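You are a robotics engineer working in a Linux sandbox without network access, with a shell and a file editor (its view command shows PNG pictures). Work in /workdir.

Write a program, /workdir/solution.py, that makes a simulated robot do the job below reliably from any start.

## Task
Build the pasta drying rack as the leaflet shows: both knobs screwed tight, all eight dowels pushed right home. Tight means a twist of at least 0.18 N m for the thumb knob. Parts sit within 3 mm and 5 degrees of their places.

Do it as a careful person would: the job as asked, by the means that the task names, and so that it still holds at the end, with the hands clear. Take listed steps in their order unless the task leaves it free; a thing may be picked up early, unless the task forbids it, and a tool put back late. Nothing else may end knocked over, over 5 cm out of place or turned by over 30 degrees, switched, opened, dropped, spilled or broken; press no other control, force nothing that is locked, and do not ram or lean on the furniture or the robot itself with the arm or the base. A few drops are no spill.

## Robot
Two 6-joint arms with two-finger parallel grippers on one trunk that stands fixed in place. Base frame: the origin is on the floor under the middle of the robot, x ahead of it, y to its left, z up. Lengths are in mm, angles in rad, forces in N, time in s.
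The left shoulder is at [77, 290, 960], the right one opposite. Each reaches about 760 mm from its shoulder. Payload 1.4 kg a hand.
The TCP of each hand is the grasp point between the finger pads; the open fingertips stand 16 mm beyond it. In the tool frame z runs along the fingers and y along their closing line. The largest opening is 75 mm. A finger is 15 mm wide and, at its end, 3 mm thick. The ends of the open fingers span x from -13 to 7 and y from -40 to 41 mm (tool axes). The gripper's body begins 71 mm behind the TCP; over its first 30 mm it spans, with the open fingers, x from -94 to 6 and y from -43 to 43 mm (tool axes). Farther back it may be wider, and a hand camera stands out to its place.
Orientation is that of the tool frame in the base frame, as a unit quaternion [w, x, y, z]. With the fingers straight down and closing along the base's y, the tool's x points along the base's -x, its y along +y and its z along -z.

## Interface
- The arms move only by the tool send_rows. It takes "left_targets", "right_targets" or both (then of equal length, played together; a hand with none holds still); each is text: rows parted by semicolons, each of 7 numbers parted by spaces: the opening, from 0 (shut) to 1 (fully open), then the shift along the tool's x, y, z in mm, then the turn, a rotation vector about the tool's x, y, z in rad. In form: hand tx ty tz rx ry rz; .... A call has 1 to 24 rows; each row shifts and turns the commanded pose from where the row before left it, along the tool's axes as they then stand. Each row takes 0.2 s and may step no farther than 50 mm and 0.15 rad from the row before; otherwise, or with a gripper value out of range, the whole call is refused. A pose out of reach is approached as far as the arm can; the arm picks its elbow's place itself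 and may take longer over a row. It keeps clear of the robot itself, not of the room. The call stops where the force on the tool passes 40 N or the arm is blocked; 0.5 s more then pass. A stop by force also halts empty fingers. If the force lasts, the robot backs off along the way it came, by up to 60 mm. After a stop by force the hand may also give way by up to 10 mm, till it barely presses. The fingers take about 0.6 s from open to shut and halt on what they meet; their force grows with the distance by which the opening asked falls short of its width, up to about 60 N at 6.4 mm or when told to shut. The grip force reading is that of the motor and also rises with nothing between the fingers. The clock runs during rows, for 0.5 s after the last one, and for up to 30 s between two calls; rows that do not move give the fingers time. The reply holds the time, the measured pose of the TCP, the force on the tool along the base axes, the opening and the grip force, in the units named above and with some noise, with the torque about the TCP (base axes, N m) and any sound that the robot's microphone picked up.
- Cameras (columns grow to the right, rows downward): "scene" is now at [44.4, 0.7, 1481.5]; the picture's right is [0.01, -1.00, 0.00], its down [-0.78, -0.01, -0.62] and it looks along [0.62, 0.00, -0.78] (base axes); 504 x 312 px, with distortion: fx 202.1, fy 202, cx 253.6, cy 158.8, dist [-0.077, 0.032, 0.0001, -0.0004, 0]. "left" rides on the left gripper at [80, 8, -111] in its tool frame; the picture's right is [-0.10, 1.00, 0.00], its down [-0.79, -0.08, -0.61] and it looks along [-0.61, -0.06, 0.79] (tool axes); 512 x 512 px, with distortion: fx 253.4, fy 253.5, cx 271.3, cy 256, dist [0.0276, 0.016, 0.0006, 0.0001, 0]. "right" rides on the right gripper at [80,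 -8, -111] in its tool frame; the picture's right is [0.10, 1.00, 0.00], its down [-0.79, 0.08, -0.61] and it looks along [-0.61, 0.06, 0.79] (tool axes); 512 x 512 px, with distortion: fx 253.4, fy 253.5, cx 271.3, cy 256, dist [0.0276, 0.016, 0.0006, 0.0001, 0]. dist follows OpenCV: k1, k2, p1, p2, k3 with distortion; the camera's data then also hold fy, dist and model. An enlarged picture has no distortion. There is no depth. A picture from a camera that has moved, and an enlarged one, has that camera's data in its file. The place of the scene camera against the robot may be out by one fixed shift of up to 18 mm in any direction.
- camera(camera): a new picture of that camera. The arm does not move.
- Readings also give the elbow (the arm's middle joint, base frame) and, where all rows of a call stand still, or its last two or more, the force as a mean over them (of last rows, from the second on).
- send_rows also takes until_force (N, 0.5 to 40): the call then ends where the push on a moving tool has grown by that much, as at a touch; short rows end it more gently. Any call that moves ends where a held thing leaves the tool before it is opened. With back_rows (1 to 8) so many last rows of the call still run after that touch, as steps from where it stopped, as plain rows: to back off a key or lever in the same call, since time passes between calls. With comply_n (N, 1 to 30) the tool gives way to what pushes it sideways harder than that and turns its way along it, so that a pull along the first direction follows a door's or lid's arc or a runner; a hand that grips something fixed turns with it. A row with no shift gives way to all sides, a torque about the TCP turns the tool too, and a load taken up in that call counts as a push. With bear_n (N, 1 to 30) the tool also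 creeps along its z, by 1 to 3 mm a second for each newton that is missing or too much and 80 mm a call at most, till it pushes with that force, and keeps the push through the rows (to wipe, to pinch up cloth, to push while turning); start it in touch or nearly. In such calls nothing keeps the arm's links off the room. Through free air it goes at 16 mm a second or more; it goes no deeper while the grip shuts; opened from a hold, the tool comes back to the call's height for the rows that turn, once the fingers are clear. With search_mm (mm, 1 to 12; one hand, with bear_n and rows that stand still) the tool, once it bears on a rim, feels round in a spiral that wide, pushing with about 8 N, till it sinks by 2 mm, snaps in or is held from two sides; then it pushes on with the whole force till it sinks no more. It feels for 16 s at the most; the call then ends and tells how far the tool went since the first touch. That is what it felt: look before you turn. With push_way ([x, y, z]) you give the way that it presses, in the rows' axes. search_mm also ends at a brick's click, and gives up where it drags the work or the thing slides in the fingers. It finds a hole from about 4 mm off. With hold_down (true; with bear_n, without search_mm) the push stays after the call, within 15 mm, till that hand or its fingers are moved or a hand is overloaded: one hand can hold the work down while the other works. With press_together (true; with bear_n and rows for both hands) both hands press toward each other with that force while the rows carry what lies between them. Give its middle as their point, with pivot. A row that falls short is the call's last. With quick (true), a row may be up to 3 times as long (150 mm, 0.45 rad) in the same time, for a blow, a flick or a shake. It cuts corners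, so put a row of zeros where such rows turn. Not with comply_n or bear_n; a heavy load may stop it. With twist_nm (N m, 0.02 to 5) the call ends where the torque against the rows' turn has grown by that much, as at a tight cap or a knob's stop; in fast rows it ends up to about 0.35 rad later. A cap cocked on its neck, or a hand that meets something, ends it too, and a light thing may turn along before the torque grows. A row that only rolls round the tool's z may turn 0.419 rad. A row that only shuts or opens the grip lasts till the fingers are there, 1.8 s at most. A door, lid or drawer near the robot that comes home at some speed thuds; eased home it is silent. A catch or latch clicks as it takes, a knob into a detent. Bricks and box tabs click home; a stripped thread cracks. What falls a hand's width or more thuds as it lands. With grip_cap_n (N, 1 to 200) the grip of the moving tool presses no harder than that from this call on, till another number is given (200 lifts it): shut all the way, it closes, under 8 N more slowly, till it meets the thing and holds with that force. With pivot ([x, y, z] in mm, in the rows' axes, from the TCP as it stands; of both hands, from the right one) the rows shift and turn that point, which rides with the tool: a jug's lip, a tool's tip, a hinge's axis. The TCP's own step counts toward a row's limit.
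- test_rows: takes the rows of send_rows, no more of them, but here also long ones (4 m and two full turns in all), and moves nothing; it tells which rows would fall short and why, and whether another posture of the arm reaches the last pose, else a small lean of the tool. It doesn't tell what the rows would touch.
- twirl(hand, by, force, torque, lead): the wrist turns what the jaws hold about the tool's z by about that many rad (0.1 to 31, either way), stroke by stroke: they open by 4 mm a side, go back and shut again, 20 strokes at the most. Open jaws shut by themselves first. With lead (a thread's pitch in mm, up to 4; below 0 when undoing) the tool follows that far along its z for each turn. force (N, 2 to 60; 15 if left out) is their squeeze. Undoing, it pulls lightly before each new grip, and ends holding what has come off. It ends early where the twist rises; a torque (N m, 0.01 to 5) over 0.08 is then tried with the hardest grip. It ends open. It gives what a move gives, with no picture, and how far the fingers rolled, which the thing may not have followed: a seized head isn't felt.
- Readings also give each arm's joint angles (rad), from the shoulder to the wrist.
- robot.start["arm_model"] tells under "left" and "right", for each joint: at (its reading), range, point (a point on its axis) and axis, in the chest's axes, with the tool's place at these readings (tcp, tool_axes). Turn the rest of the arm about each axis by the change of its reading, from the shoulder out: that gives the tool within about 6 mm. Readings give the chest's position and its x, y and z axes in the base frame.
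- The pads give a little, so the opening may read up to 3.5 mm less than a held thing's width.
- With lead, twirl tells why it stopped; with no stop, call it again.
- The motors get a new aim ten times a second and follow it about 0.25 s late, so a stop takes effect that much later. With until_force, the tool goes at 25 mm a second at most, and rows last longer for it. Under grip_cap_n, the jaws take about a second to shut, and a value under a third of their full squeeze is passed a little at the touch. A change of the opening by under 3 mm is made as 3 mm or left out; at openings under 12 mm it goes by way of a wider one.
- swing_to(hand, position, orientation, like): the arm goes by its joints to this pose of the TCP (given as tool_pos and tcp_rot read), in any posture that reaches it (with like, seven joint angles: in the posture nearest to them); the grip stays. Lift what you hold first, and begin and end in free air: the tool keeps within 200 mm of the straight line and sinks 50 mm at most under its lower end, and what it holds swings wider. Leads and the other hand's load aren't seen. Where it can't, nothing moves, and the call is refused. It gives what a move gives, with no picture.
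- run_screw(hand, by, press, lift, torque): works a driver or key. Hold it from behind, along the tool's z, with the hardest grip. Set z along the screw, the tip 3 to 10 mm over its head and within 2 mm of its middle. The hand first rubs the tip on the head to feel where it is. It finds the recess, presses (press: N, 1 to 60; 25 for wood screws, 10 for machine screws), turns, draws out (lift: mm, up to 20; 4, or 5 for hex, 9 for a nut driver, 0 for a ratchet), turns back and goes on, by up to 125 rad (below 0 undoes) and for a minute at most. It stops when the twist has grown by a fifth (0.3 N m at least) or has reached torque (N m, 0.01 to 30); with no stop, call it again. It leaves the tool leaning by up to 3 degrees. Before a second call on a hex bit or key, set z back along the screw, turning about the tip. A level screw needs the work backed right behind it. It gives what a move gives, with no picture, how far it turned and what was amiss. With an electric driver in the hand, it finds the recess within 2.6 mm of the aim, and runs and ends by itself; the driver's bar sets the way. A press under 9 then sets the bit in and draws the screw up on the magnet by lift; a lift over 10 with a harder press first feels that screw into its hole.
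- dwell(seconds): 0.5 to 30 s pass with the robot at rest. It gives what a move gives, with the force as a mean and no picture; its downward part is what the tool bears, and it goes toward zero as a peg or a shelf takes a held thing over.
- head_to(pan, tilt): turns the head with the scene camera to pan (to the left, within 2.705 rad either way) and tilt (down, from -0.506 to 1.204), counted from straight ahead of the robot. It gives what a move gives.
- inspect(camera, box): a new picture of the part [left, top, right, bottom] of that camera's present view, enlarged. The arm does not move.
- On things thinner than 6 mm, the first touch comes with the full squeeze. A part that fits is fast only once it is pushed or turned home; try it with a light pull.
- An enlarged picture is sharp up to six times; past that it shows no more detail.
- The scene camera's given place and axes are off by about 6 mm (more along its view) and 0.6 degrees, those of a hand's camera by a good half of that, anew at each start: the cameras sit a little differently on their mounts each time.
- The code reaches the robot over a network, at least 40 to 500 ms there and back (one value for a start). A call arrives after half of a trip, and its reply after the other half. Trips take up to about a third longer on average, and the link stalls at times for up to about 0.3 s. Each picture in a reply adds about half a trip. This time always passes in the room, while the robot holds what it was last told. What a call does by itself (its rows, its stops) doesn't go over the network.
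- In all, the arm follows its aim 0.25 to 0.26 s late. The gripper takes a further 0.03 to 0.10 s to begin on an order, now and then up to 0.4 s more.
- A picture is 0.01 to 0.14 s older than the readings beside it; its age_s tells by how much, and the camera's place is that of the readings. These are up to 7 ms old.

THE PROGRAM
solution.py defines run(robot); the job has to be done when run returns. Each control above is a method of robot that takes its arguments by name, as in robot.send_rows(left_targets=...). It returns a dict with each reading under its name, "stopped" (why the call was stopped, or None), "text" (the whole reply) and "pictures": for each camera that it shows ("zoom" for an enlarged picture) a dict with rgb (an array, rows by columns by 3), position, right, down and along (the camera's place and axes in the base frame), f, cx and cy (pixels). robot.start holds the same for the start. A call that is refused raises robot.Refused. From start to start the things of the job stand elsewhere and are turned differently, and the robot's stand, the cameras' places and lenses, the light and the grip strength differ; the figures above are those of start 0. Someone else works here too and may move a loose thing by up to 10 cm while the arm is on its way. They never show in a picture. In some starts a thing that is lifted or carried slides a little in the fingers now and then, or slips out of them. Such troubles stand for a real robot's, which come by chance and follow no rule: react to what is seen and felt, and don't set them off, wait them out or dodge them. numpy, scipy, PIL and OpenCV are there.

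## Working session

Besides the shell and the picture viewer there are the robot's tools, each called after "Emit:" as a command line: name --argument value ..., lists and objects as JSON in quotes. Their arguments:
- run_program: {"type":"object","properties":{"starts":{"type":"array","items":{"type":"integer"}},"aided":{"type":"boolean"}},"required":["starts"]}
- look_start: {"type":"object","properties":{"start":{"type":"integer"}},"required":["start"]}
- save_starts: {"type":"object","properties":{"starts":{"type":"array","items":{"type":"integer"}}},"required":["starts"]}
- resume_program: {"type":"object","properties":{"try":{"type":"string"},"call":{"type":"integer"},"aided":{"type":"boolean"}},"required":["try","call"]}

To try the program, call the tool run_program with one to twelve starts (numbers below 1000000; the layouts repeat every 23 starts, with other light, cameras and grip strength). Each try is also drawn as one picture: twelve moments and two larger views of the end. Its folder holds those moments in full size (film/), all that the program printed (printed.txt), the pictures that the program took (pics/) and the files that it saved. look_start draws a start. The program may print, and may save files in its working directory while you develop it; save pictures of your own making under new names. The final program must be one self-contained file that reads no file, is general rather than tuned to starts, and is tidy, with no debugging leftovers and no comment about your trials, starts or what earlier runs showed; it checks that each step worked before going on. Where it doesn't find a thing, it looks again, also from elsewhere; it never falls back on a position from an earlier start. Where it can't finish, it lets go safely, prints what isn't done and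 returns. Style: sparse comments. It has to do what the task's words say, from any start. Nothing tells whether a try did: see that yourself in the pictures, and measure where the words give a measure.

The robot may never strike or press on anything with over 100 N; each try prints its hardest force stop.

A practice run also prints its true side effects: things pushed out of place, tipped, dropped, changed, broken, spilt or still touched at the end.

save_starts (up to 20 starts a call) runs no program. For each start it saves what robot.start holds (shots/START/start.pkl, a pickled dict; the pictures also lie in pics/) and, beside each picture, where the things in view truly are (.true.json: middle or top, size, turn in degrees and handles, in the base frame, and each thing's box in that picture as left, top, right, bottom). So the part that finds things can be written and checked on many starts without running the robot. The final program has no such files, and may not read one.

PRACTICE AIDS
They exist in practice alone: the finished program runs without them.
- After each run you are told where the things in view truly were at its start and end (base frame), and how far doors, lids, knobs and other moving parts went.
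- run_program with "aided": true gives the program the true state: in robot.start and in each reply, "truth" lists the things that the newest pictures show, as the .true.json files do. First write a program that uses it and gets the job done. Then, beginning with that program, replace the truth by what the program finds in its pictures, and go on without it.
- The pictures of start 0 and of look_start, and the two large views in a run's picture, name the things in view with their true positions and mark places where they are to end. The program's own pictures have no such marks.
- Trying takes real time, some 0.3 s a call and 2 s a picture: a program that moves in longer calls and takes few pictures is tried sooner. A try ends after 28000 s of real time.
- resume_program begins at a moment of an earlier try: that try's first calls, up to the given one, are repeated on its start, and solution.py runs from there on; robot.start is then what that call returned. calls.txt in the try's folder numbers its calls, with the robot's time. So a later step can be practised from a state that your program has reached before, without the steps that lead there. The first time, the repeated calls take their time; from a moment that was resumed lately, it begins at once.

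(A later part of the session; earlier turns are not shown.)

View /workdir/pics/m.png

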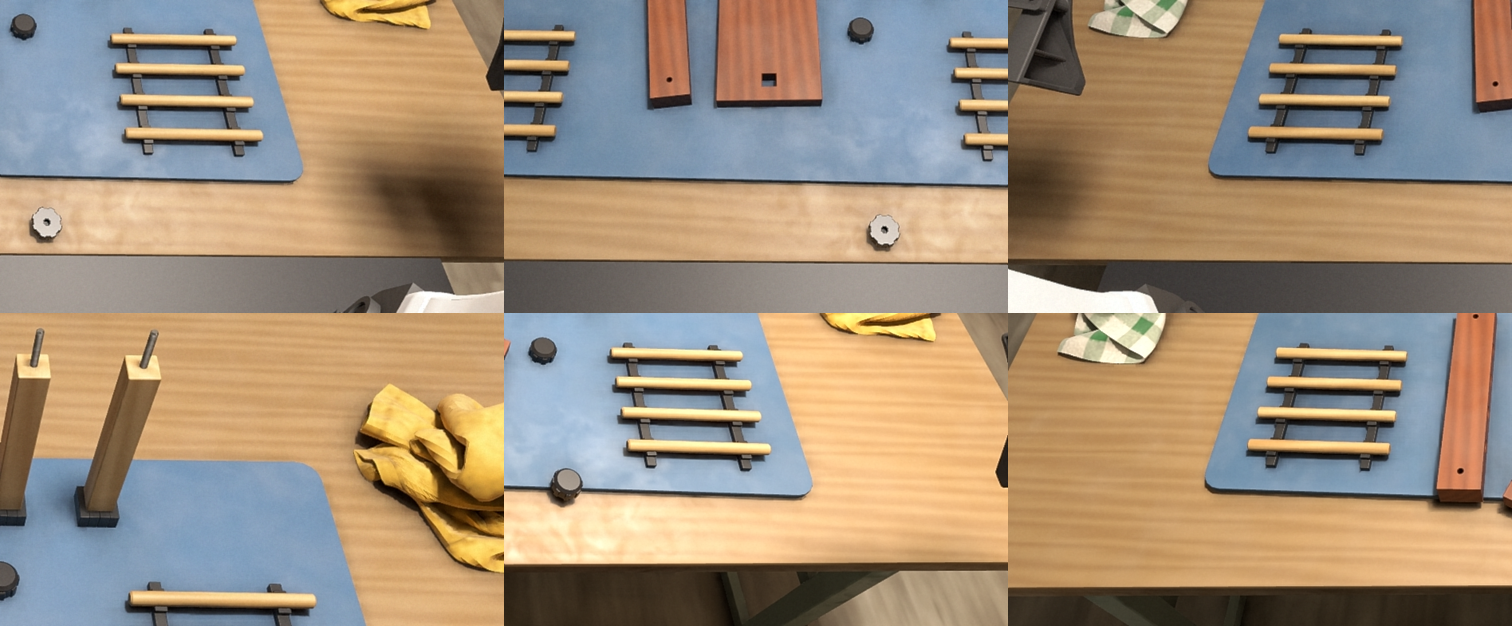

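```bash
cd /workdir; ls; wc -l src/*.py; cat dev/driver.txt
```

```text
bak
ck
dev
pics
runs
shots
solution.py
src
start0
tab.py
   141 src/a_geometry.py
   255 src/b_shapes.py
   100 src/c_picture.py
   322 src/d_model.py
   199 src/e_fit.py
   120 src/f_find.py
   256 src/g_motion.py
   248 src/h_scene.py
   285 src/i_hand.py
   193 src/j_feed.py
   322 src/k_build.py
    73 src/l_run.py
  2514 total
import sys; sys.path.insert(0,'/workdir/dev')
from dbg import *
def run(robot): whole(robot)
```

```bash
cd /workdir/src; cat a_geometry.py b_shapes.py c_picture.py
```

```text
from contextlib import contextmanager
from itertools import islice

import cv2
import numpy as np
from scipy.sparse.csgraph import dijkstra
from scipy.spatial import ConvexHull
from scipy.spatial.distance import cdist
from scipy.spatial.transform import Rotation

EX, EY, EZ = np.eye(3)
DEG = np.pi / 180


def unit(v):
    v = np.asarray(v, float)
    return v / np.maximum(np.linalg.norm(v, axis=-1, keepdims=True), 1e-9)


def skew(v):
    return np.array([[0, -v[2], v[1]], [v[2], 0, -v[0]], [-v[1], v[0], 0]], float)


def rot(v):
    return cv2.Rodrigues(np.asarray(v, float).reshape(3, 1))[0]


def rotvec(R):
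    w = np.array([R[2, 1] - R[1, 2], R[0, 2] - R[2, 0], R[1, 0] - R[0, 1]]) / 2
    s, c = np.linalg.norm(w), (np.trace(R) - 1) / 2
    if s > 1e-6:
        return w * np.arctan2(s, c) / s
    return w if c > 0 else cv2.Rodrigues(R)[0].ravel()


def from_quaternion(q):
    q = unit(q)
    K = skew(q[1:])
    return np.eye(3) + 2 * q[0] * K + 2 * K @ K


def orthonormal(M):
    u, _, vt = np.linalg.svd(np.asarray(M, float))
    return u @ vt


def pose(R=None, p=(0, 0, 0)):
    X = np.eye(4)
    if R is not None:
        X[:3, :3] = R
    X[:3, 3] = p
    return X


def shift(*p):
    return pose(None, p[0] if len(p) == 1 else p)


def flat(p, yaw=0.0):
    return pose(rot(EZ * yaw), p)


def turned(axis, degrees):
    return pose(rot(axis * degrees * DEG))


def turn_about(point, w):
    R = rot(w)
    return pose(R, point - R @ point)


def inv(X):
    return pose(X[:3, :3].T, -X[:3, :3].T @ X[:3, 3])


def apply(X, P):
    return np.asarray(P, float) @ X[:3, :3].T + X[:3, 3]


def adjoint(X):
    """Maps a twist (shift, turn) in the axes of X to one about the origin of the outer frame."""
    A = np.zeros((6, 6))
    A[:3, :3] = A[3:, 3:] = X[:3, :3]
    A[:3, 3:] = skew(X[:3, 3]) @ X[:3, :3]
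    return A


def gap(A, B):
    """Shift and turn that lead from pose A to pose B, in the outer axes."""
    return B[:3, 3] - A[:3, 3], rotvec(B[:3, :3] @ A[:3, :3].T)


def between(A, B, t):
    d, w = gap(A, B)
    return pose(rot(w * t) @ A[:3, :3], A[:3, 3] + d * t)


def heading(X):
    return np.arctan2(X[1, 0], X[0, 0])


def wrap(angle, period):
    return (angle + period / 2) % period - period / 2


def lean(X):
    return np.arccos(np.clip(X[2, 2], -1, 1))


def tool_axes(yaw, pitch, roll=0.0):
    """Fingers along the heading yaw and pitch below level; at roll 0 they close level, camera beneath."""
    return rot(EZ * yaw) @ rot(EY * (pitch + np.pi / 2)) @ rot(EZ * roll)


def corners(lo, hi):
    return np.array([[x, y, z] for x in (lo[0], hi[0]) for y in (lo[1], hi[1]) for z in (lo[2], hi[2])], float)


def planes_of(points):
    return np.unique(ConvexHull(points).equations.round(5), axis=0)


def box_planes(lo, hi):
    return np.vstack([np.c_[np.eye(3), -np.asarray(hi, float)], np.c_[-np.eye(3), np.asarray(lo, float)]])


def behind(P, eye, planes, grow):
    """Which points the convex solid, grown by so much, hides from the eye."""
    at_p = P @ planes[:, :3].T + planes[:, 3] - grow
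    rate = (planes[:, :3] @ eye + planes[:, 3] - grow) - at_p
    t = -at_p / np.where(np.abs(rate) < 1e-9, 1e-9, rate)
    enter = np.where(rate < 0, t, 0).max(1)
    leave = np.where(rate >= 0, t, 1).min(1)
    return leave > np.maximum(enter, 0)


def box_distance(P, X, lo, hi):
    """Signed distance of points from a box that stands at pose X."""
    p = (P - X[:3, 3]) @ X[:3, :3]
    d = np.maximum(lo - p, p - hi)
    return np.linalg.norm(np.maximum(d, 0), axis=-1) + np.minimum(d.max(-1), 0)
from a_geometry import *

# Sizes of the kit in mm.
BOARD = np.array([320.0, 840.0, 12.0])
FOOT = np.array([250.0, 120.0, 20.0])
BEAM = np.array([240.0, 44.0, 30.0])
POST_SPAN = 100.0
SOCKET, BEVEL = 16.4, 0.7
TENON, POST_TOP, STUD_TOP = 18.0, 188.0, 224.0
HOLES = (63.0, 21.0, -21.0, -63.0)
DOWEL_R, DOWEL_HALF, DOWEL_REST, HOLE_DEPTH, CHAMFER = 6.0, 75.0, 14.0, 20.0, 1.5
KNOB_H, THREAD_TURNS = 17.0, 5.5


class Edges:
    """Collects outline samples: place, direction, way into the surface, the model's own doubt, and the edge's number."""

    def __init__(self, eye, step, shade):
        self.eye, self.step, self.shade, self.rows = eye, step, shade, []

    def add(self, P, along, inward, doubt):
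        row = np.zeros((len(P), 11))
        row[:, :3], row[:, 3:6], row[:, 6:9], row[:, 9:] = P, along, inward, (doubt, len(self.rows))
        self.rows.append(row)

    def points(self, a, b):
        n = int(np.clip(np.linalg.norm(b - a) / self.step, 2, 400))
        return a + (b - a) * ((np.arange(n) + 0.5) / n)[:, None]

    def line(self, a, b, inward, doubt=0.1):
        a, b = np.asarray(a, float), np.asarray(b, float)
        self.add(self.points(a, b), unit(b - a), inward, doubt)

    def box(self, lo, hi, round_r=0.0, keep=lambda axis, middle: True, doubt=0.1):
        ends, E = np.array([lo, hi], float), np.eye(3)
        for axis in range(3):
            i, j = (axis + 1) % 3, (axis + 2) % 3
            for si in (0, 1):
                for sj in (0, 1):
                    a, b = ends.copy()
                    a[i] = b[i] = ends[si, i]
                    a[j] = b[j] = ends[sj, j]
                    ni, nj = E[i] * (2 * si - 1), E[j] * (2 * sj - 1)
                    sight = self.eye - a
                    sees_i, sees_j = sight @ ni > 0, sight @ nj > 0
                    if not (sees_i or sees_j) or not keep(axis, (a + b) / 2):
                        continue
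                    if sees_i and sees_j:
                        out, extra = unit(ni + nj), round_r * 0.4
                    else:
                        out, extra = unit(np.cross(E[axis], sight)), 0.0
                        out = out * np.sign(out @ (ni + nj))
                    inset = (out - ni - nj) * round_r
                    self.line(a + inset, b + inset, -out if sees_i != sees_j else nj - ni, doubt + extra)

    def ring(self, centre, normal, radius, hole=False, doubt=0.1, far_side=False):
        """The rim of a round face, or of a hole in a face; from behind, a face shows only its near half."""
        centre, normal = np.asarray(centre, float), np.asarray(normal, float)
        facing = (self.eye - centre) @ normal > 0
        if hole and not facing:
            return
        u = unit(np.cross(normal, [0.3, 0.5, 0.8]))
        n = int(np.clip(2 * np.pi * radius / self.step, 12, 120))
        t = np.arange(n)[:, None] * 2 * np.pi / n
        out = u * np.cos(t) + np.cross(normal, u) * np.sin(t)
        if far_side or not facing:
            toward = unit(np.cross(normal, np.cross(self.eye - centre, normal)))
            out = out[out @ toward * (-1 if facing else 1) > 0.25]
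        inward = out if hole else -out if facing else -normal
        self.add(centre + out * radius, np.cross(normal, out), inward, doubt)

    def rod(self, a, b, radius, doubt=0.1):
        a, b = np.asarray(a, float), np.asarray(b, float)
        axis = unit(b - a)
        sight = self.eye - a
        sight = sight - axis * (sight @ axis)
        c = min(radius / max(np.linalg.norm(sight), 1e-6), 1.0)
        for side in (-1, 1):
            out = unit(sight) * c + side * np.cross(axis, unit(sight)) * np.sqrt(1 - c * c)
            fades = 0.8 * (out @ self.shade > 0.3)
            self.line(a + out * (radius - fades), b + out * (radius - fades), -out, max(doubt, fades))


class Shape:
    """Boxes serve for clearance, solids for hiding, outline() for fitting to pictures.

    A part goes to its seat along way; its tips meet their counterparts when it is depth short of home.
    There it keeps some play (mm and degrees) about its pivot.
    Its handles are (cost, pose) of places where fingers can close along y; rest is how it lies well on a level top.
    """
    colour, boxes, solids, exposed, weight, middle = None, (), (), False, 0.0, (0, 0, 0)
    width, opening, way, depth, push, tips = 0.0, 0.0, -EZ, 0.0, 3.5, [(0, 0, 0)]
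    pivot, play = (0, 0, 0), ((0.1, 0.1, 0.3), (0.3, 0.3, 0))
    symmetries, handles, rest = [np.eye(4)], (), np.eye(4)

    def __init__(self):
        self.boxes = [(np.array(lo, float), np.array(hi, float)) for lo, hi in self.boxes]
        self.solids = self.solids or [box_planes(lo, hi) for lo, hi in self.boxes]
        self.corners = np.vstack([corners(lo, hi) for lo, hi in self.boxes])

    def outline(self, e):
        pass

    def centre_line(self, near):
        """Points of it that end midway between the pads when it is gripped near there."""
        return [near * EX + EX * along for along in (-5, 5)]

    def across(self, way):
        """Its width for fingers that close along this way."""
        return self.width

    def balls(self):
        found = []
        for lo, hi in self.boxes:
            cell = np.clip(np.min(hi - lo), 8, 16)
            count = np.ceil((hi - lo) / cell - 0.01).astype(int)
            size = (hi - lo) / count
            grid = np.stack(np.meshgrid(*map(np.arange, count), indexing="ij"), -1).reshape(-1, 3)
            found.append(np.c_[lo + (grid + 0.5) * size, np.full(len(grid), size.max() * 0.55)])
        return np.vstack(found)


def prism(axis, start, end, radius):
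    t = np.arange(12) * np.pi / 6
    planes = np.zeros((14, 4))
    planes[:12, (axis + 1) % 3], planes[:12, (axis + 2) % 3], planes[:12, 3] = np.cos(t), np.sin(t), -radius * 0.96
    planes[12:, axis], planes[12:, 3] = (1, -1), (-end, start)
    return planes


class Board(Shape):
    """Origin in the middle of its top; x points away from the robot."""
    colour = "blue"
    boxes = [(-BOARD * [0.5, 0.5, 1], BOARD * [0.5, 0.5, 0])]

    def outline(self, e):
        for s in (-1, 1):
            x, y = s * BOARD[0] / 2, s * BOARD[1] / 2
            e.line([x, 40 - BOARD[1] / 2, 0], [x, BOARD[1] / 2 - 40, 0], -s * EX, 0.8)
            e.line([40 - BOARD[0] / 2, y, 0], [BOARD[0] / 2 - 40, y, 0], -s * EY, 0.8)


class Foot(Shape):
    """Origin in its middle; x runs along it."""
    colour = "red"
    boxes = [(-FOOT / 2, FOOT / 2)]

    def outline(self, e):
        e.box(-FOOT / 2, FOOT / 2)
        if e.eye[2] > FOOT[2] / 2:
            for x in (-POST_SPAN, POST_SPAN):
                for out in (EX, -EX, EY, -EY):
                    middle = np.array([x, 0, FOOT[2] / 2]) + out * (SOCKET / 2 + BEVEL)
                    sight = e.eye - middle
                    if sight @ (EZ - out) > 0:
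                        middle = middle + (sight / sight[2] - out - EZ) * BEVEL
                    half = np.cross(EZ, out) * SOCKET * 0.42
                    e.line(middle - half, middle + half, out, 0.2)


class Beam(Shape):
    """Origin in its middle; x runs along it, z along the studs' holes."""
    colour, weight, width, opening = "red", 1.8, BEAM[1], 62.0
    depth, tips = STUD_TOP - POST_TOP, [(x, 0, -BEAM[2] / 2) for x in (-POST_SPAN, POST_SPAN)]
    pivot, play = (0, 0, TENON - POST_TOP - BEAM[2] / 2), ((0.3, 0.3, 0.15), (0.25, 0.05, 0.3))
    boxes, rest = [(-BEAM / 2, BEAM / 2)], shift(0, 0, BEAM[2] / 2)
    symmetries = [turned(EZ, a) @ turned(EX, b) for a in (0, 180) for b in (0, 180)]
    handles = [(abs(abs(x) - 45) / 600, shift(x, 0, 0) @ turned(EX, a)) for x in (-70, -45, 0, 45, 70) for a in (0, 90)]

    def across(self, way):
        return BEAM[np.abs(way).argmax()]

    def outline(self, e):
        e.box(-BEAM / 2, BEAM / 2)
        for s in (-1, 1):
            for x in HOLES:
                e.ring([x, s * BEAM[1] / 2, 0], s * EY, 7.0, hole=True, doubt=0.45)
            for x in (-POST_SPAN, POST_SPAN):
                e.ring([x, 0, s * BEAM[2] / 2], s * EZ, 3.3, hole=True)


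class Post(Shape):
    """Origin at the tenon's end; z runs up to the stud."""
    colour, weight, middle, width, opening, depth = "wood", 0.7, (0, 0, 105), 24.0, 50.0, TENON
    pivot, play = (0, 0, TENON), ((0.2, 0.2, 0.1), (0.15, 0.15, 0.8))
    boxes = [((-8, -8, 0), (8, 8, TENON)), ((-12, -12, TENON), (12, 12, POST_TOP)),
             ((-3, -3, POST_TOP), (3, 3, STUD_TOP))]
    solids = [box_planes((-7.6, -7.6, 0.3), (7.6, 7.6, TENON)),
              box_planes((-11.4, -11.4, TENON + 0.6), (11.4, 11.4, POST_TOP - 0.6)), prism(2, POST_TOP, STUD_TOP - 1, 2.6)]
    symmetries, rest = [turned(EZ, a) for a in range(0, 360, 90)], shift(-103, 0, 12) @ turned(EY, 90)
    handles = [(cost, shift(0, 0, z)) for cost, z in ((0.04, 45), (0, 75), (0.08, 110), (0.1, 142), (0.12, 170))]

    def centre_line(self, near):
        return [near * EZ + EZ * along for along in (-5, 5)]

    def outline(self, e):
        e.box(*self.boxes[0], 0.8, lambda axis, middle: middle[2] < TENON - 1)
        e.box(*self.boxes[1], 1.5)
        e.rod(EZ * (POST_TOP + 2), EZ * (STUD_TOP - 1.5), 2.8, 0.25)


class Dowel(Shape):
    """Origin in its middle; x runs along it."""
    colour, weight, width, opening = "wood", 0.1, 2 * DOWEL_R, 30.0
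    way, depth, push, tips = EX, HOLE_DEPTH, 0.5, [(DOWEL_HALF, 0, 0)]
    pivot, play = (DOWEL_HALF - HOLE_DEPTH / 2, 0, 0), ((0.3, 0.2, 0.2), (0, 1.8, 1.8))
    boxes = [((-DOWEL_HALF, -DOWEL_R, -DOWEL_R), (DOWEL_HALF, DOWEL_R, DOWEL_R))]
    solids = [prism(0, CHAMFER - DOWEL_HALF, DOWEL_HALF - CHAMFER, DOWEL_R - 0.2)]
    symmetries, rest = [turned(EZ, a) @ turned(EX, b) for a in (0, 180) for b in range(-180, 180, 10)], shift(0, 0, DOWEL_R)
    handles = [(0.03 * (x == 0), shift(x, 0, 0)) for x in (-45, 0, 45)]

    def outline(self, e):
        e.rod(EX * (2 - DOWEL_HALF), EX * (DOWEL_HALF - 2), DOWEL_R)
        for s in (-1, 1):
            facing = unit(e.eye - s * EX * DOWEL_HALF)[0] * s
            back = CHAMFER * (abs(facing) > 0.7)
            e.ring(s * EX * (DOWEL_HALF - back), s * EX, DOWEL_R - CHAMFER + back, doubt=0.15, far_side=facing > 0)


class Knob(Shape):
    """Origin in the middle of its underside."""
    colour, weight, middle, width, opening = "dark", 0.1, (0, 0, 8), 31.0, 50.0
    boxes = [((-15, -15, 0), (15, 15, KNOB_H))]
    solids = [prism(2, 0.3, 13, 14.3), prism(2, 13, KNOB_H - 0.3, 11.4)]
    symmetries, handles = [turned(EZ, a) for a in range(-180, 180, 10)], [(0, shift(0, 0, 7))]

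    def centre_line(self, near):
        return [EZ * 2, EZ * 12]

    def outline(self, e):
        e.ring(EZ * KNOB_H, EZ, 11.6, doubt=0.3)
        e.ring(EZ * 13.5, EZ, 14.6, doubt=0.4)
        e.ring(EZ * 0, -EZ, 15.2, doubt=0.6)
        e.ring(EZ * 0, -EZ, 3.0, hole=True, doubt=0.3)
        e.rod(EZ * 1, EZ * 12, 15.4, 0.6)


class Fingers(Shape):
    """The open fingers as their own camera sees them, in the tool frame."""
    colour, exposed = "dark", True
    boxes = [((-30, -40, -40), (6, 40, 16))]

    def outline(self, e):
        for s in (-1, 1):
            for a, b, inward in (((8.55, 39.3, 8.7), (8.55, 41.9, -6), -s * EY), ((8.55, 43.5, -15), (8.55, 53.85, -40), -s * EY),
                                 ((-10.4, 37.13, 7), (-32.9, 37.13, -26), EX)):
                e.line(np.multiply(a, (1, s, 1)), np.multiply(b, (1, s, 1)), inward, 0.05)


class Holder(Shape):
    boxes = [((-16.5, -16.5, 0), (16.5, 16.5, 16))]


class Rest(Shape):
    boxes = [((-57, -22, 0), (-47, 22, 12)), ((47, -22, 0), (57, 22, 12))]
from b_shapes import *

BOARD_HUE = np.array([-0.19, 0.18])


def soft(x):
    return 1 / (1 + np.exp(-np.clip(x, -20, 20)))


def hues(rgb, cast=(0.0, 0.0)):
    log = np.log(rgb + 5)
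    return log[..., 0] - log[..., 1] - cast[0], log[..., 2] - log[..., 1] - cast[1]


def likeness(rgb, colour, cast):
    """How well pixels suit a material, from 0 to 1."""
    u, v = hues(rgb, cast)
    if colour == "blue":
        return soft((v - u - 0.16) / 0.04)
    if colour == "red":
        return soft((u - 0.17) / 0.04) * soft((u + 0.9 * v - 0.03) / 0.03)
    if colour == "wood":
        return soft((u - v - 0.33) / 0.05) * soft((0.04 - u - 0.9 * v) / 0.03)
    if colour == "grey":
        return soft((0.2 - u + v) / 0.04) * soft((0.16 + u - v) / 0.04)
    return soft((105 - rgb.max(-1)) / 9) * soft((0.42 - u + v) / 0.05) * soft((0.36 + u - v) / 0.05)


def colour_cast(rgb):
    """The camera's cast, judged from the largest bluish patch, which is the board."""
    smooth = cv2.blur(rgb, (3, 3))
    u, v = hues(smooth)
    mask = (v - u > 0.09) & (smooth[..., 1] > 70) & (smooth.max(-1) < 250)
    count, labels, stats, _ = cv2.connectedComponentsWithStats(mask.astype(np.uint8), connectivity=4)
    if count < 2 or stats[1:, 4].max() < 1500:
        return None
    mask = labels == 1 + stats[1:, 4].argmax()
    mask &= v - u >= np.median((v - u)[mask])
    return np.array([np.median(u[mask]), np.median(v[mask])]) - BOARD_HUE * 1.08


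def camera_pose(picture):
    return pose(orthonormal(np.array([picture["right"], picture["down"], picture["along"]]).T), picture["position"])


class View:
    def __init__(self, picture, camera):
        self.rgb = np.ascontiguousarray(picture["rgb"], np.float32)
        self.size = np.array(self.rgb.shape[1::-1])
        self.f = np.array([picture["f"], picture.get("fy") or picture["f"]], float)
        self.c = np.array([picture["cx"], picture["cy"]], float)
        self.dist = np.zeros(5)
        if picture.get("dist") is not None:
            self.dist[:len(picture["dist"])] = picture["dist"][:5]
        self.camera = camera

    def project(self, P):
        """Pixels and depths of points."""
        p = apply(inv(self.camera.pose()), P)
        z = np.maximum(p[..., 2], 1e-3)
        x, y = np.clip(p[..., 0] / z, -50, 50), np.clip(p[..., 1] / z, -50, 50)
        k1, k2, p1, p2, k3 = self.dist
        r = np.minimum(x * x + y * y, 3)
        g = 1 + r * (k1 + r * (k2 + r * k3))
        xy = np.stack([x * g + 2 * p1 * x * y + p2 * (r + 2 * x * x), y * g + p1 * (r + 2 * y * y) + 2 * p2 * x * y], -1)
        return xy * self.f + self.c, p[..., 2]

    def shows(self, P, border=4):
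        uv, depth = self.project(P)
        return (depth > 20) & (uv > border).all(-1) & (uv < self.size - 1 - border).all(-1)

    def on_level(self, uv, z):
        K = np.array([[self.f[0], 0, self.c[0]], [0, self.f[1], self.c[1]], [0, 0, 1]])
        xy = cv2.undistortPoints(np.asarray(uv, float).reshape(-1, 1, 2), K, self.dist).reshape(-1, 2)
        C = self.camera.pose()
        rays = np.c_[xy, np.ones(len(xy))] @ C[:3, :3].T
        return C[:3, 3] + rays * ((z - C[2, 3]) / rays[:, 2])[:, None]

    def sample(self, uv):
        uv = np.clip(uv, -10, 5000).astype(np.float32)
        return cv2.remap(self.rgb, uv[..., 0], uv[..., 1], cv2.INTER_LINEAR, borderMode=cv2.BORDER_REPLICATE)

    def profiles(self, uv, normal, reach, colour):
        """Edge strength along each normal from -reach to reach: raw, and weighed by the colour on the inner side."""
        steps = np.arange(-reach - 3, reach + 4.0)
        tangent = normal[:, ::-1] * [-1, 1]
        rgb = sum(self.sample((uv + k * tangent)[:, None] + steps[:, None] * normal[:, None]) for k in (-2, -1, 0, 1, 2)) / 5
        rise = np.linalg.norm(rgb[:, 4:-2] - rgb[:, 2:-4], axis=2) / 2
        strength = np.maximum(rise - 1.2, 0) / (rgb[:, 3:-3].mean(2) + 25)
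        strength = strength / (strength + 0.045)
        inner = rgb[:, 1:-5] if colour != "dark" else rgb[:, :-6]
        suits = likeness(inner, colour, self.camera.cast)
        if colour != "blue":
            suits = np.maximum(suits, 0.6 * soft((45 - inner.max(-1)) / 6))
        if colour in ("red", "wood"):
            u, v = hues(inner, self.camera.cast)
            suits = np.maximum(suits, 0.5 * soft((u - v - 0.2) / 0.05))
        if colour == "wood":
            suits = np.maximum(suits, 0.7 * soft((inner[..., :2].min(-1) - 215) / 6))
        return rise, strength * (0.3 + 0.7 * suits)
```

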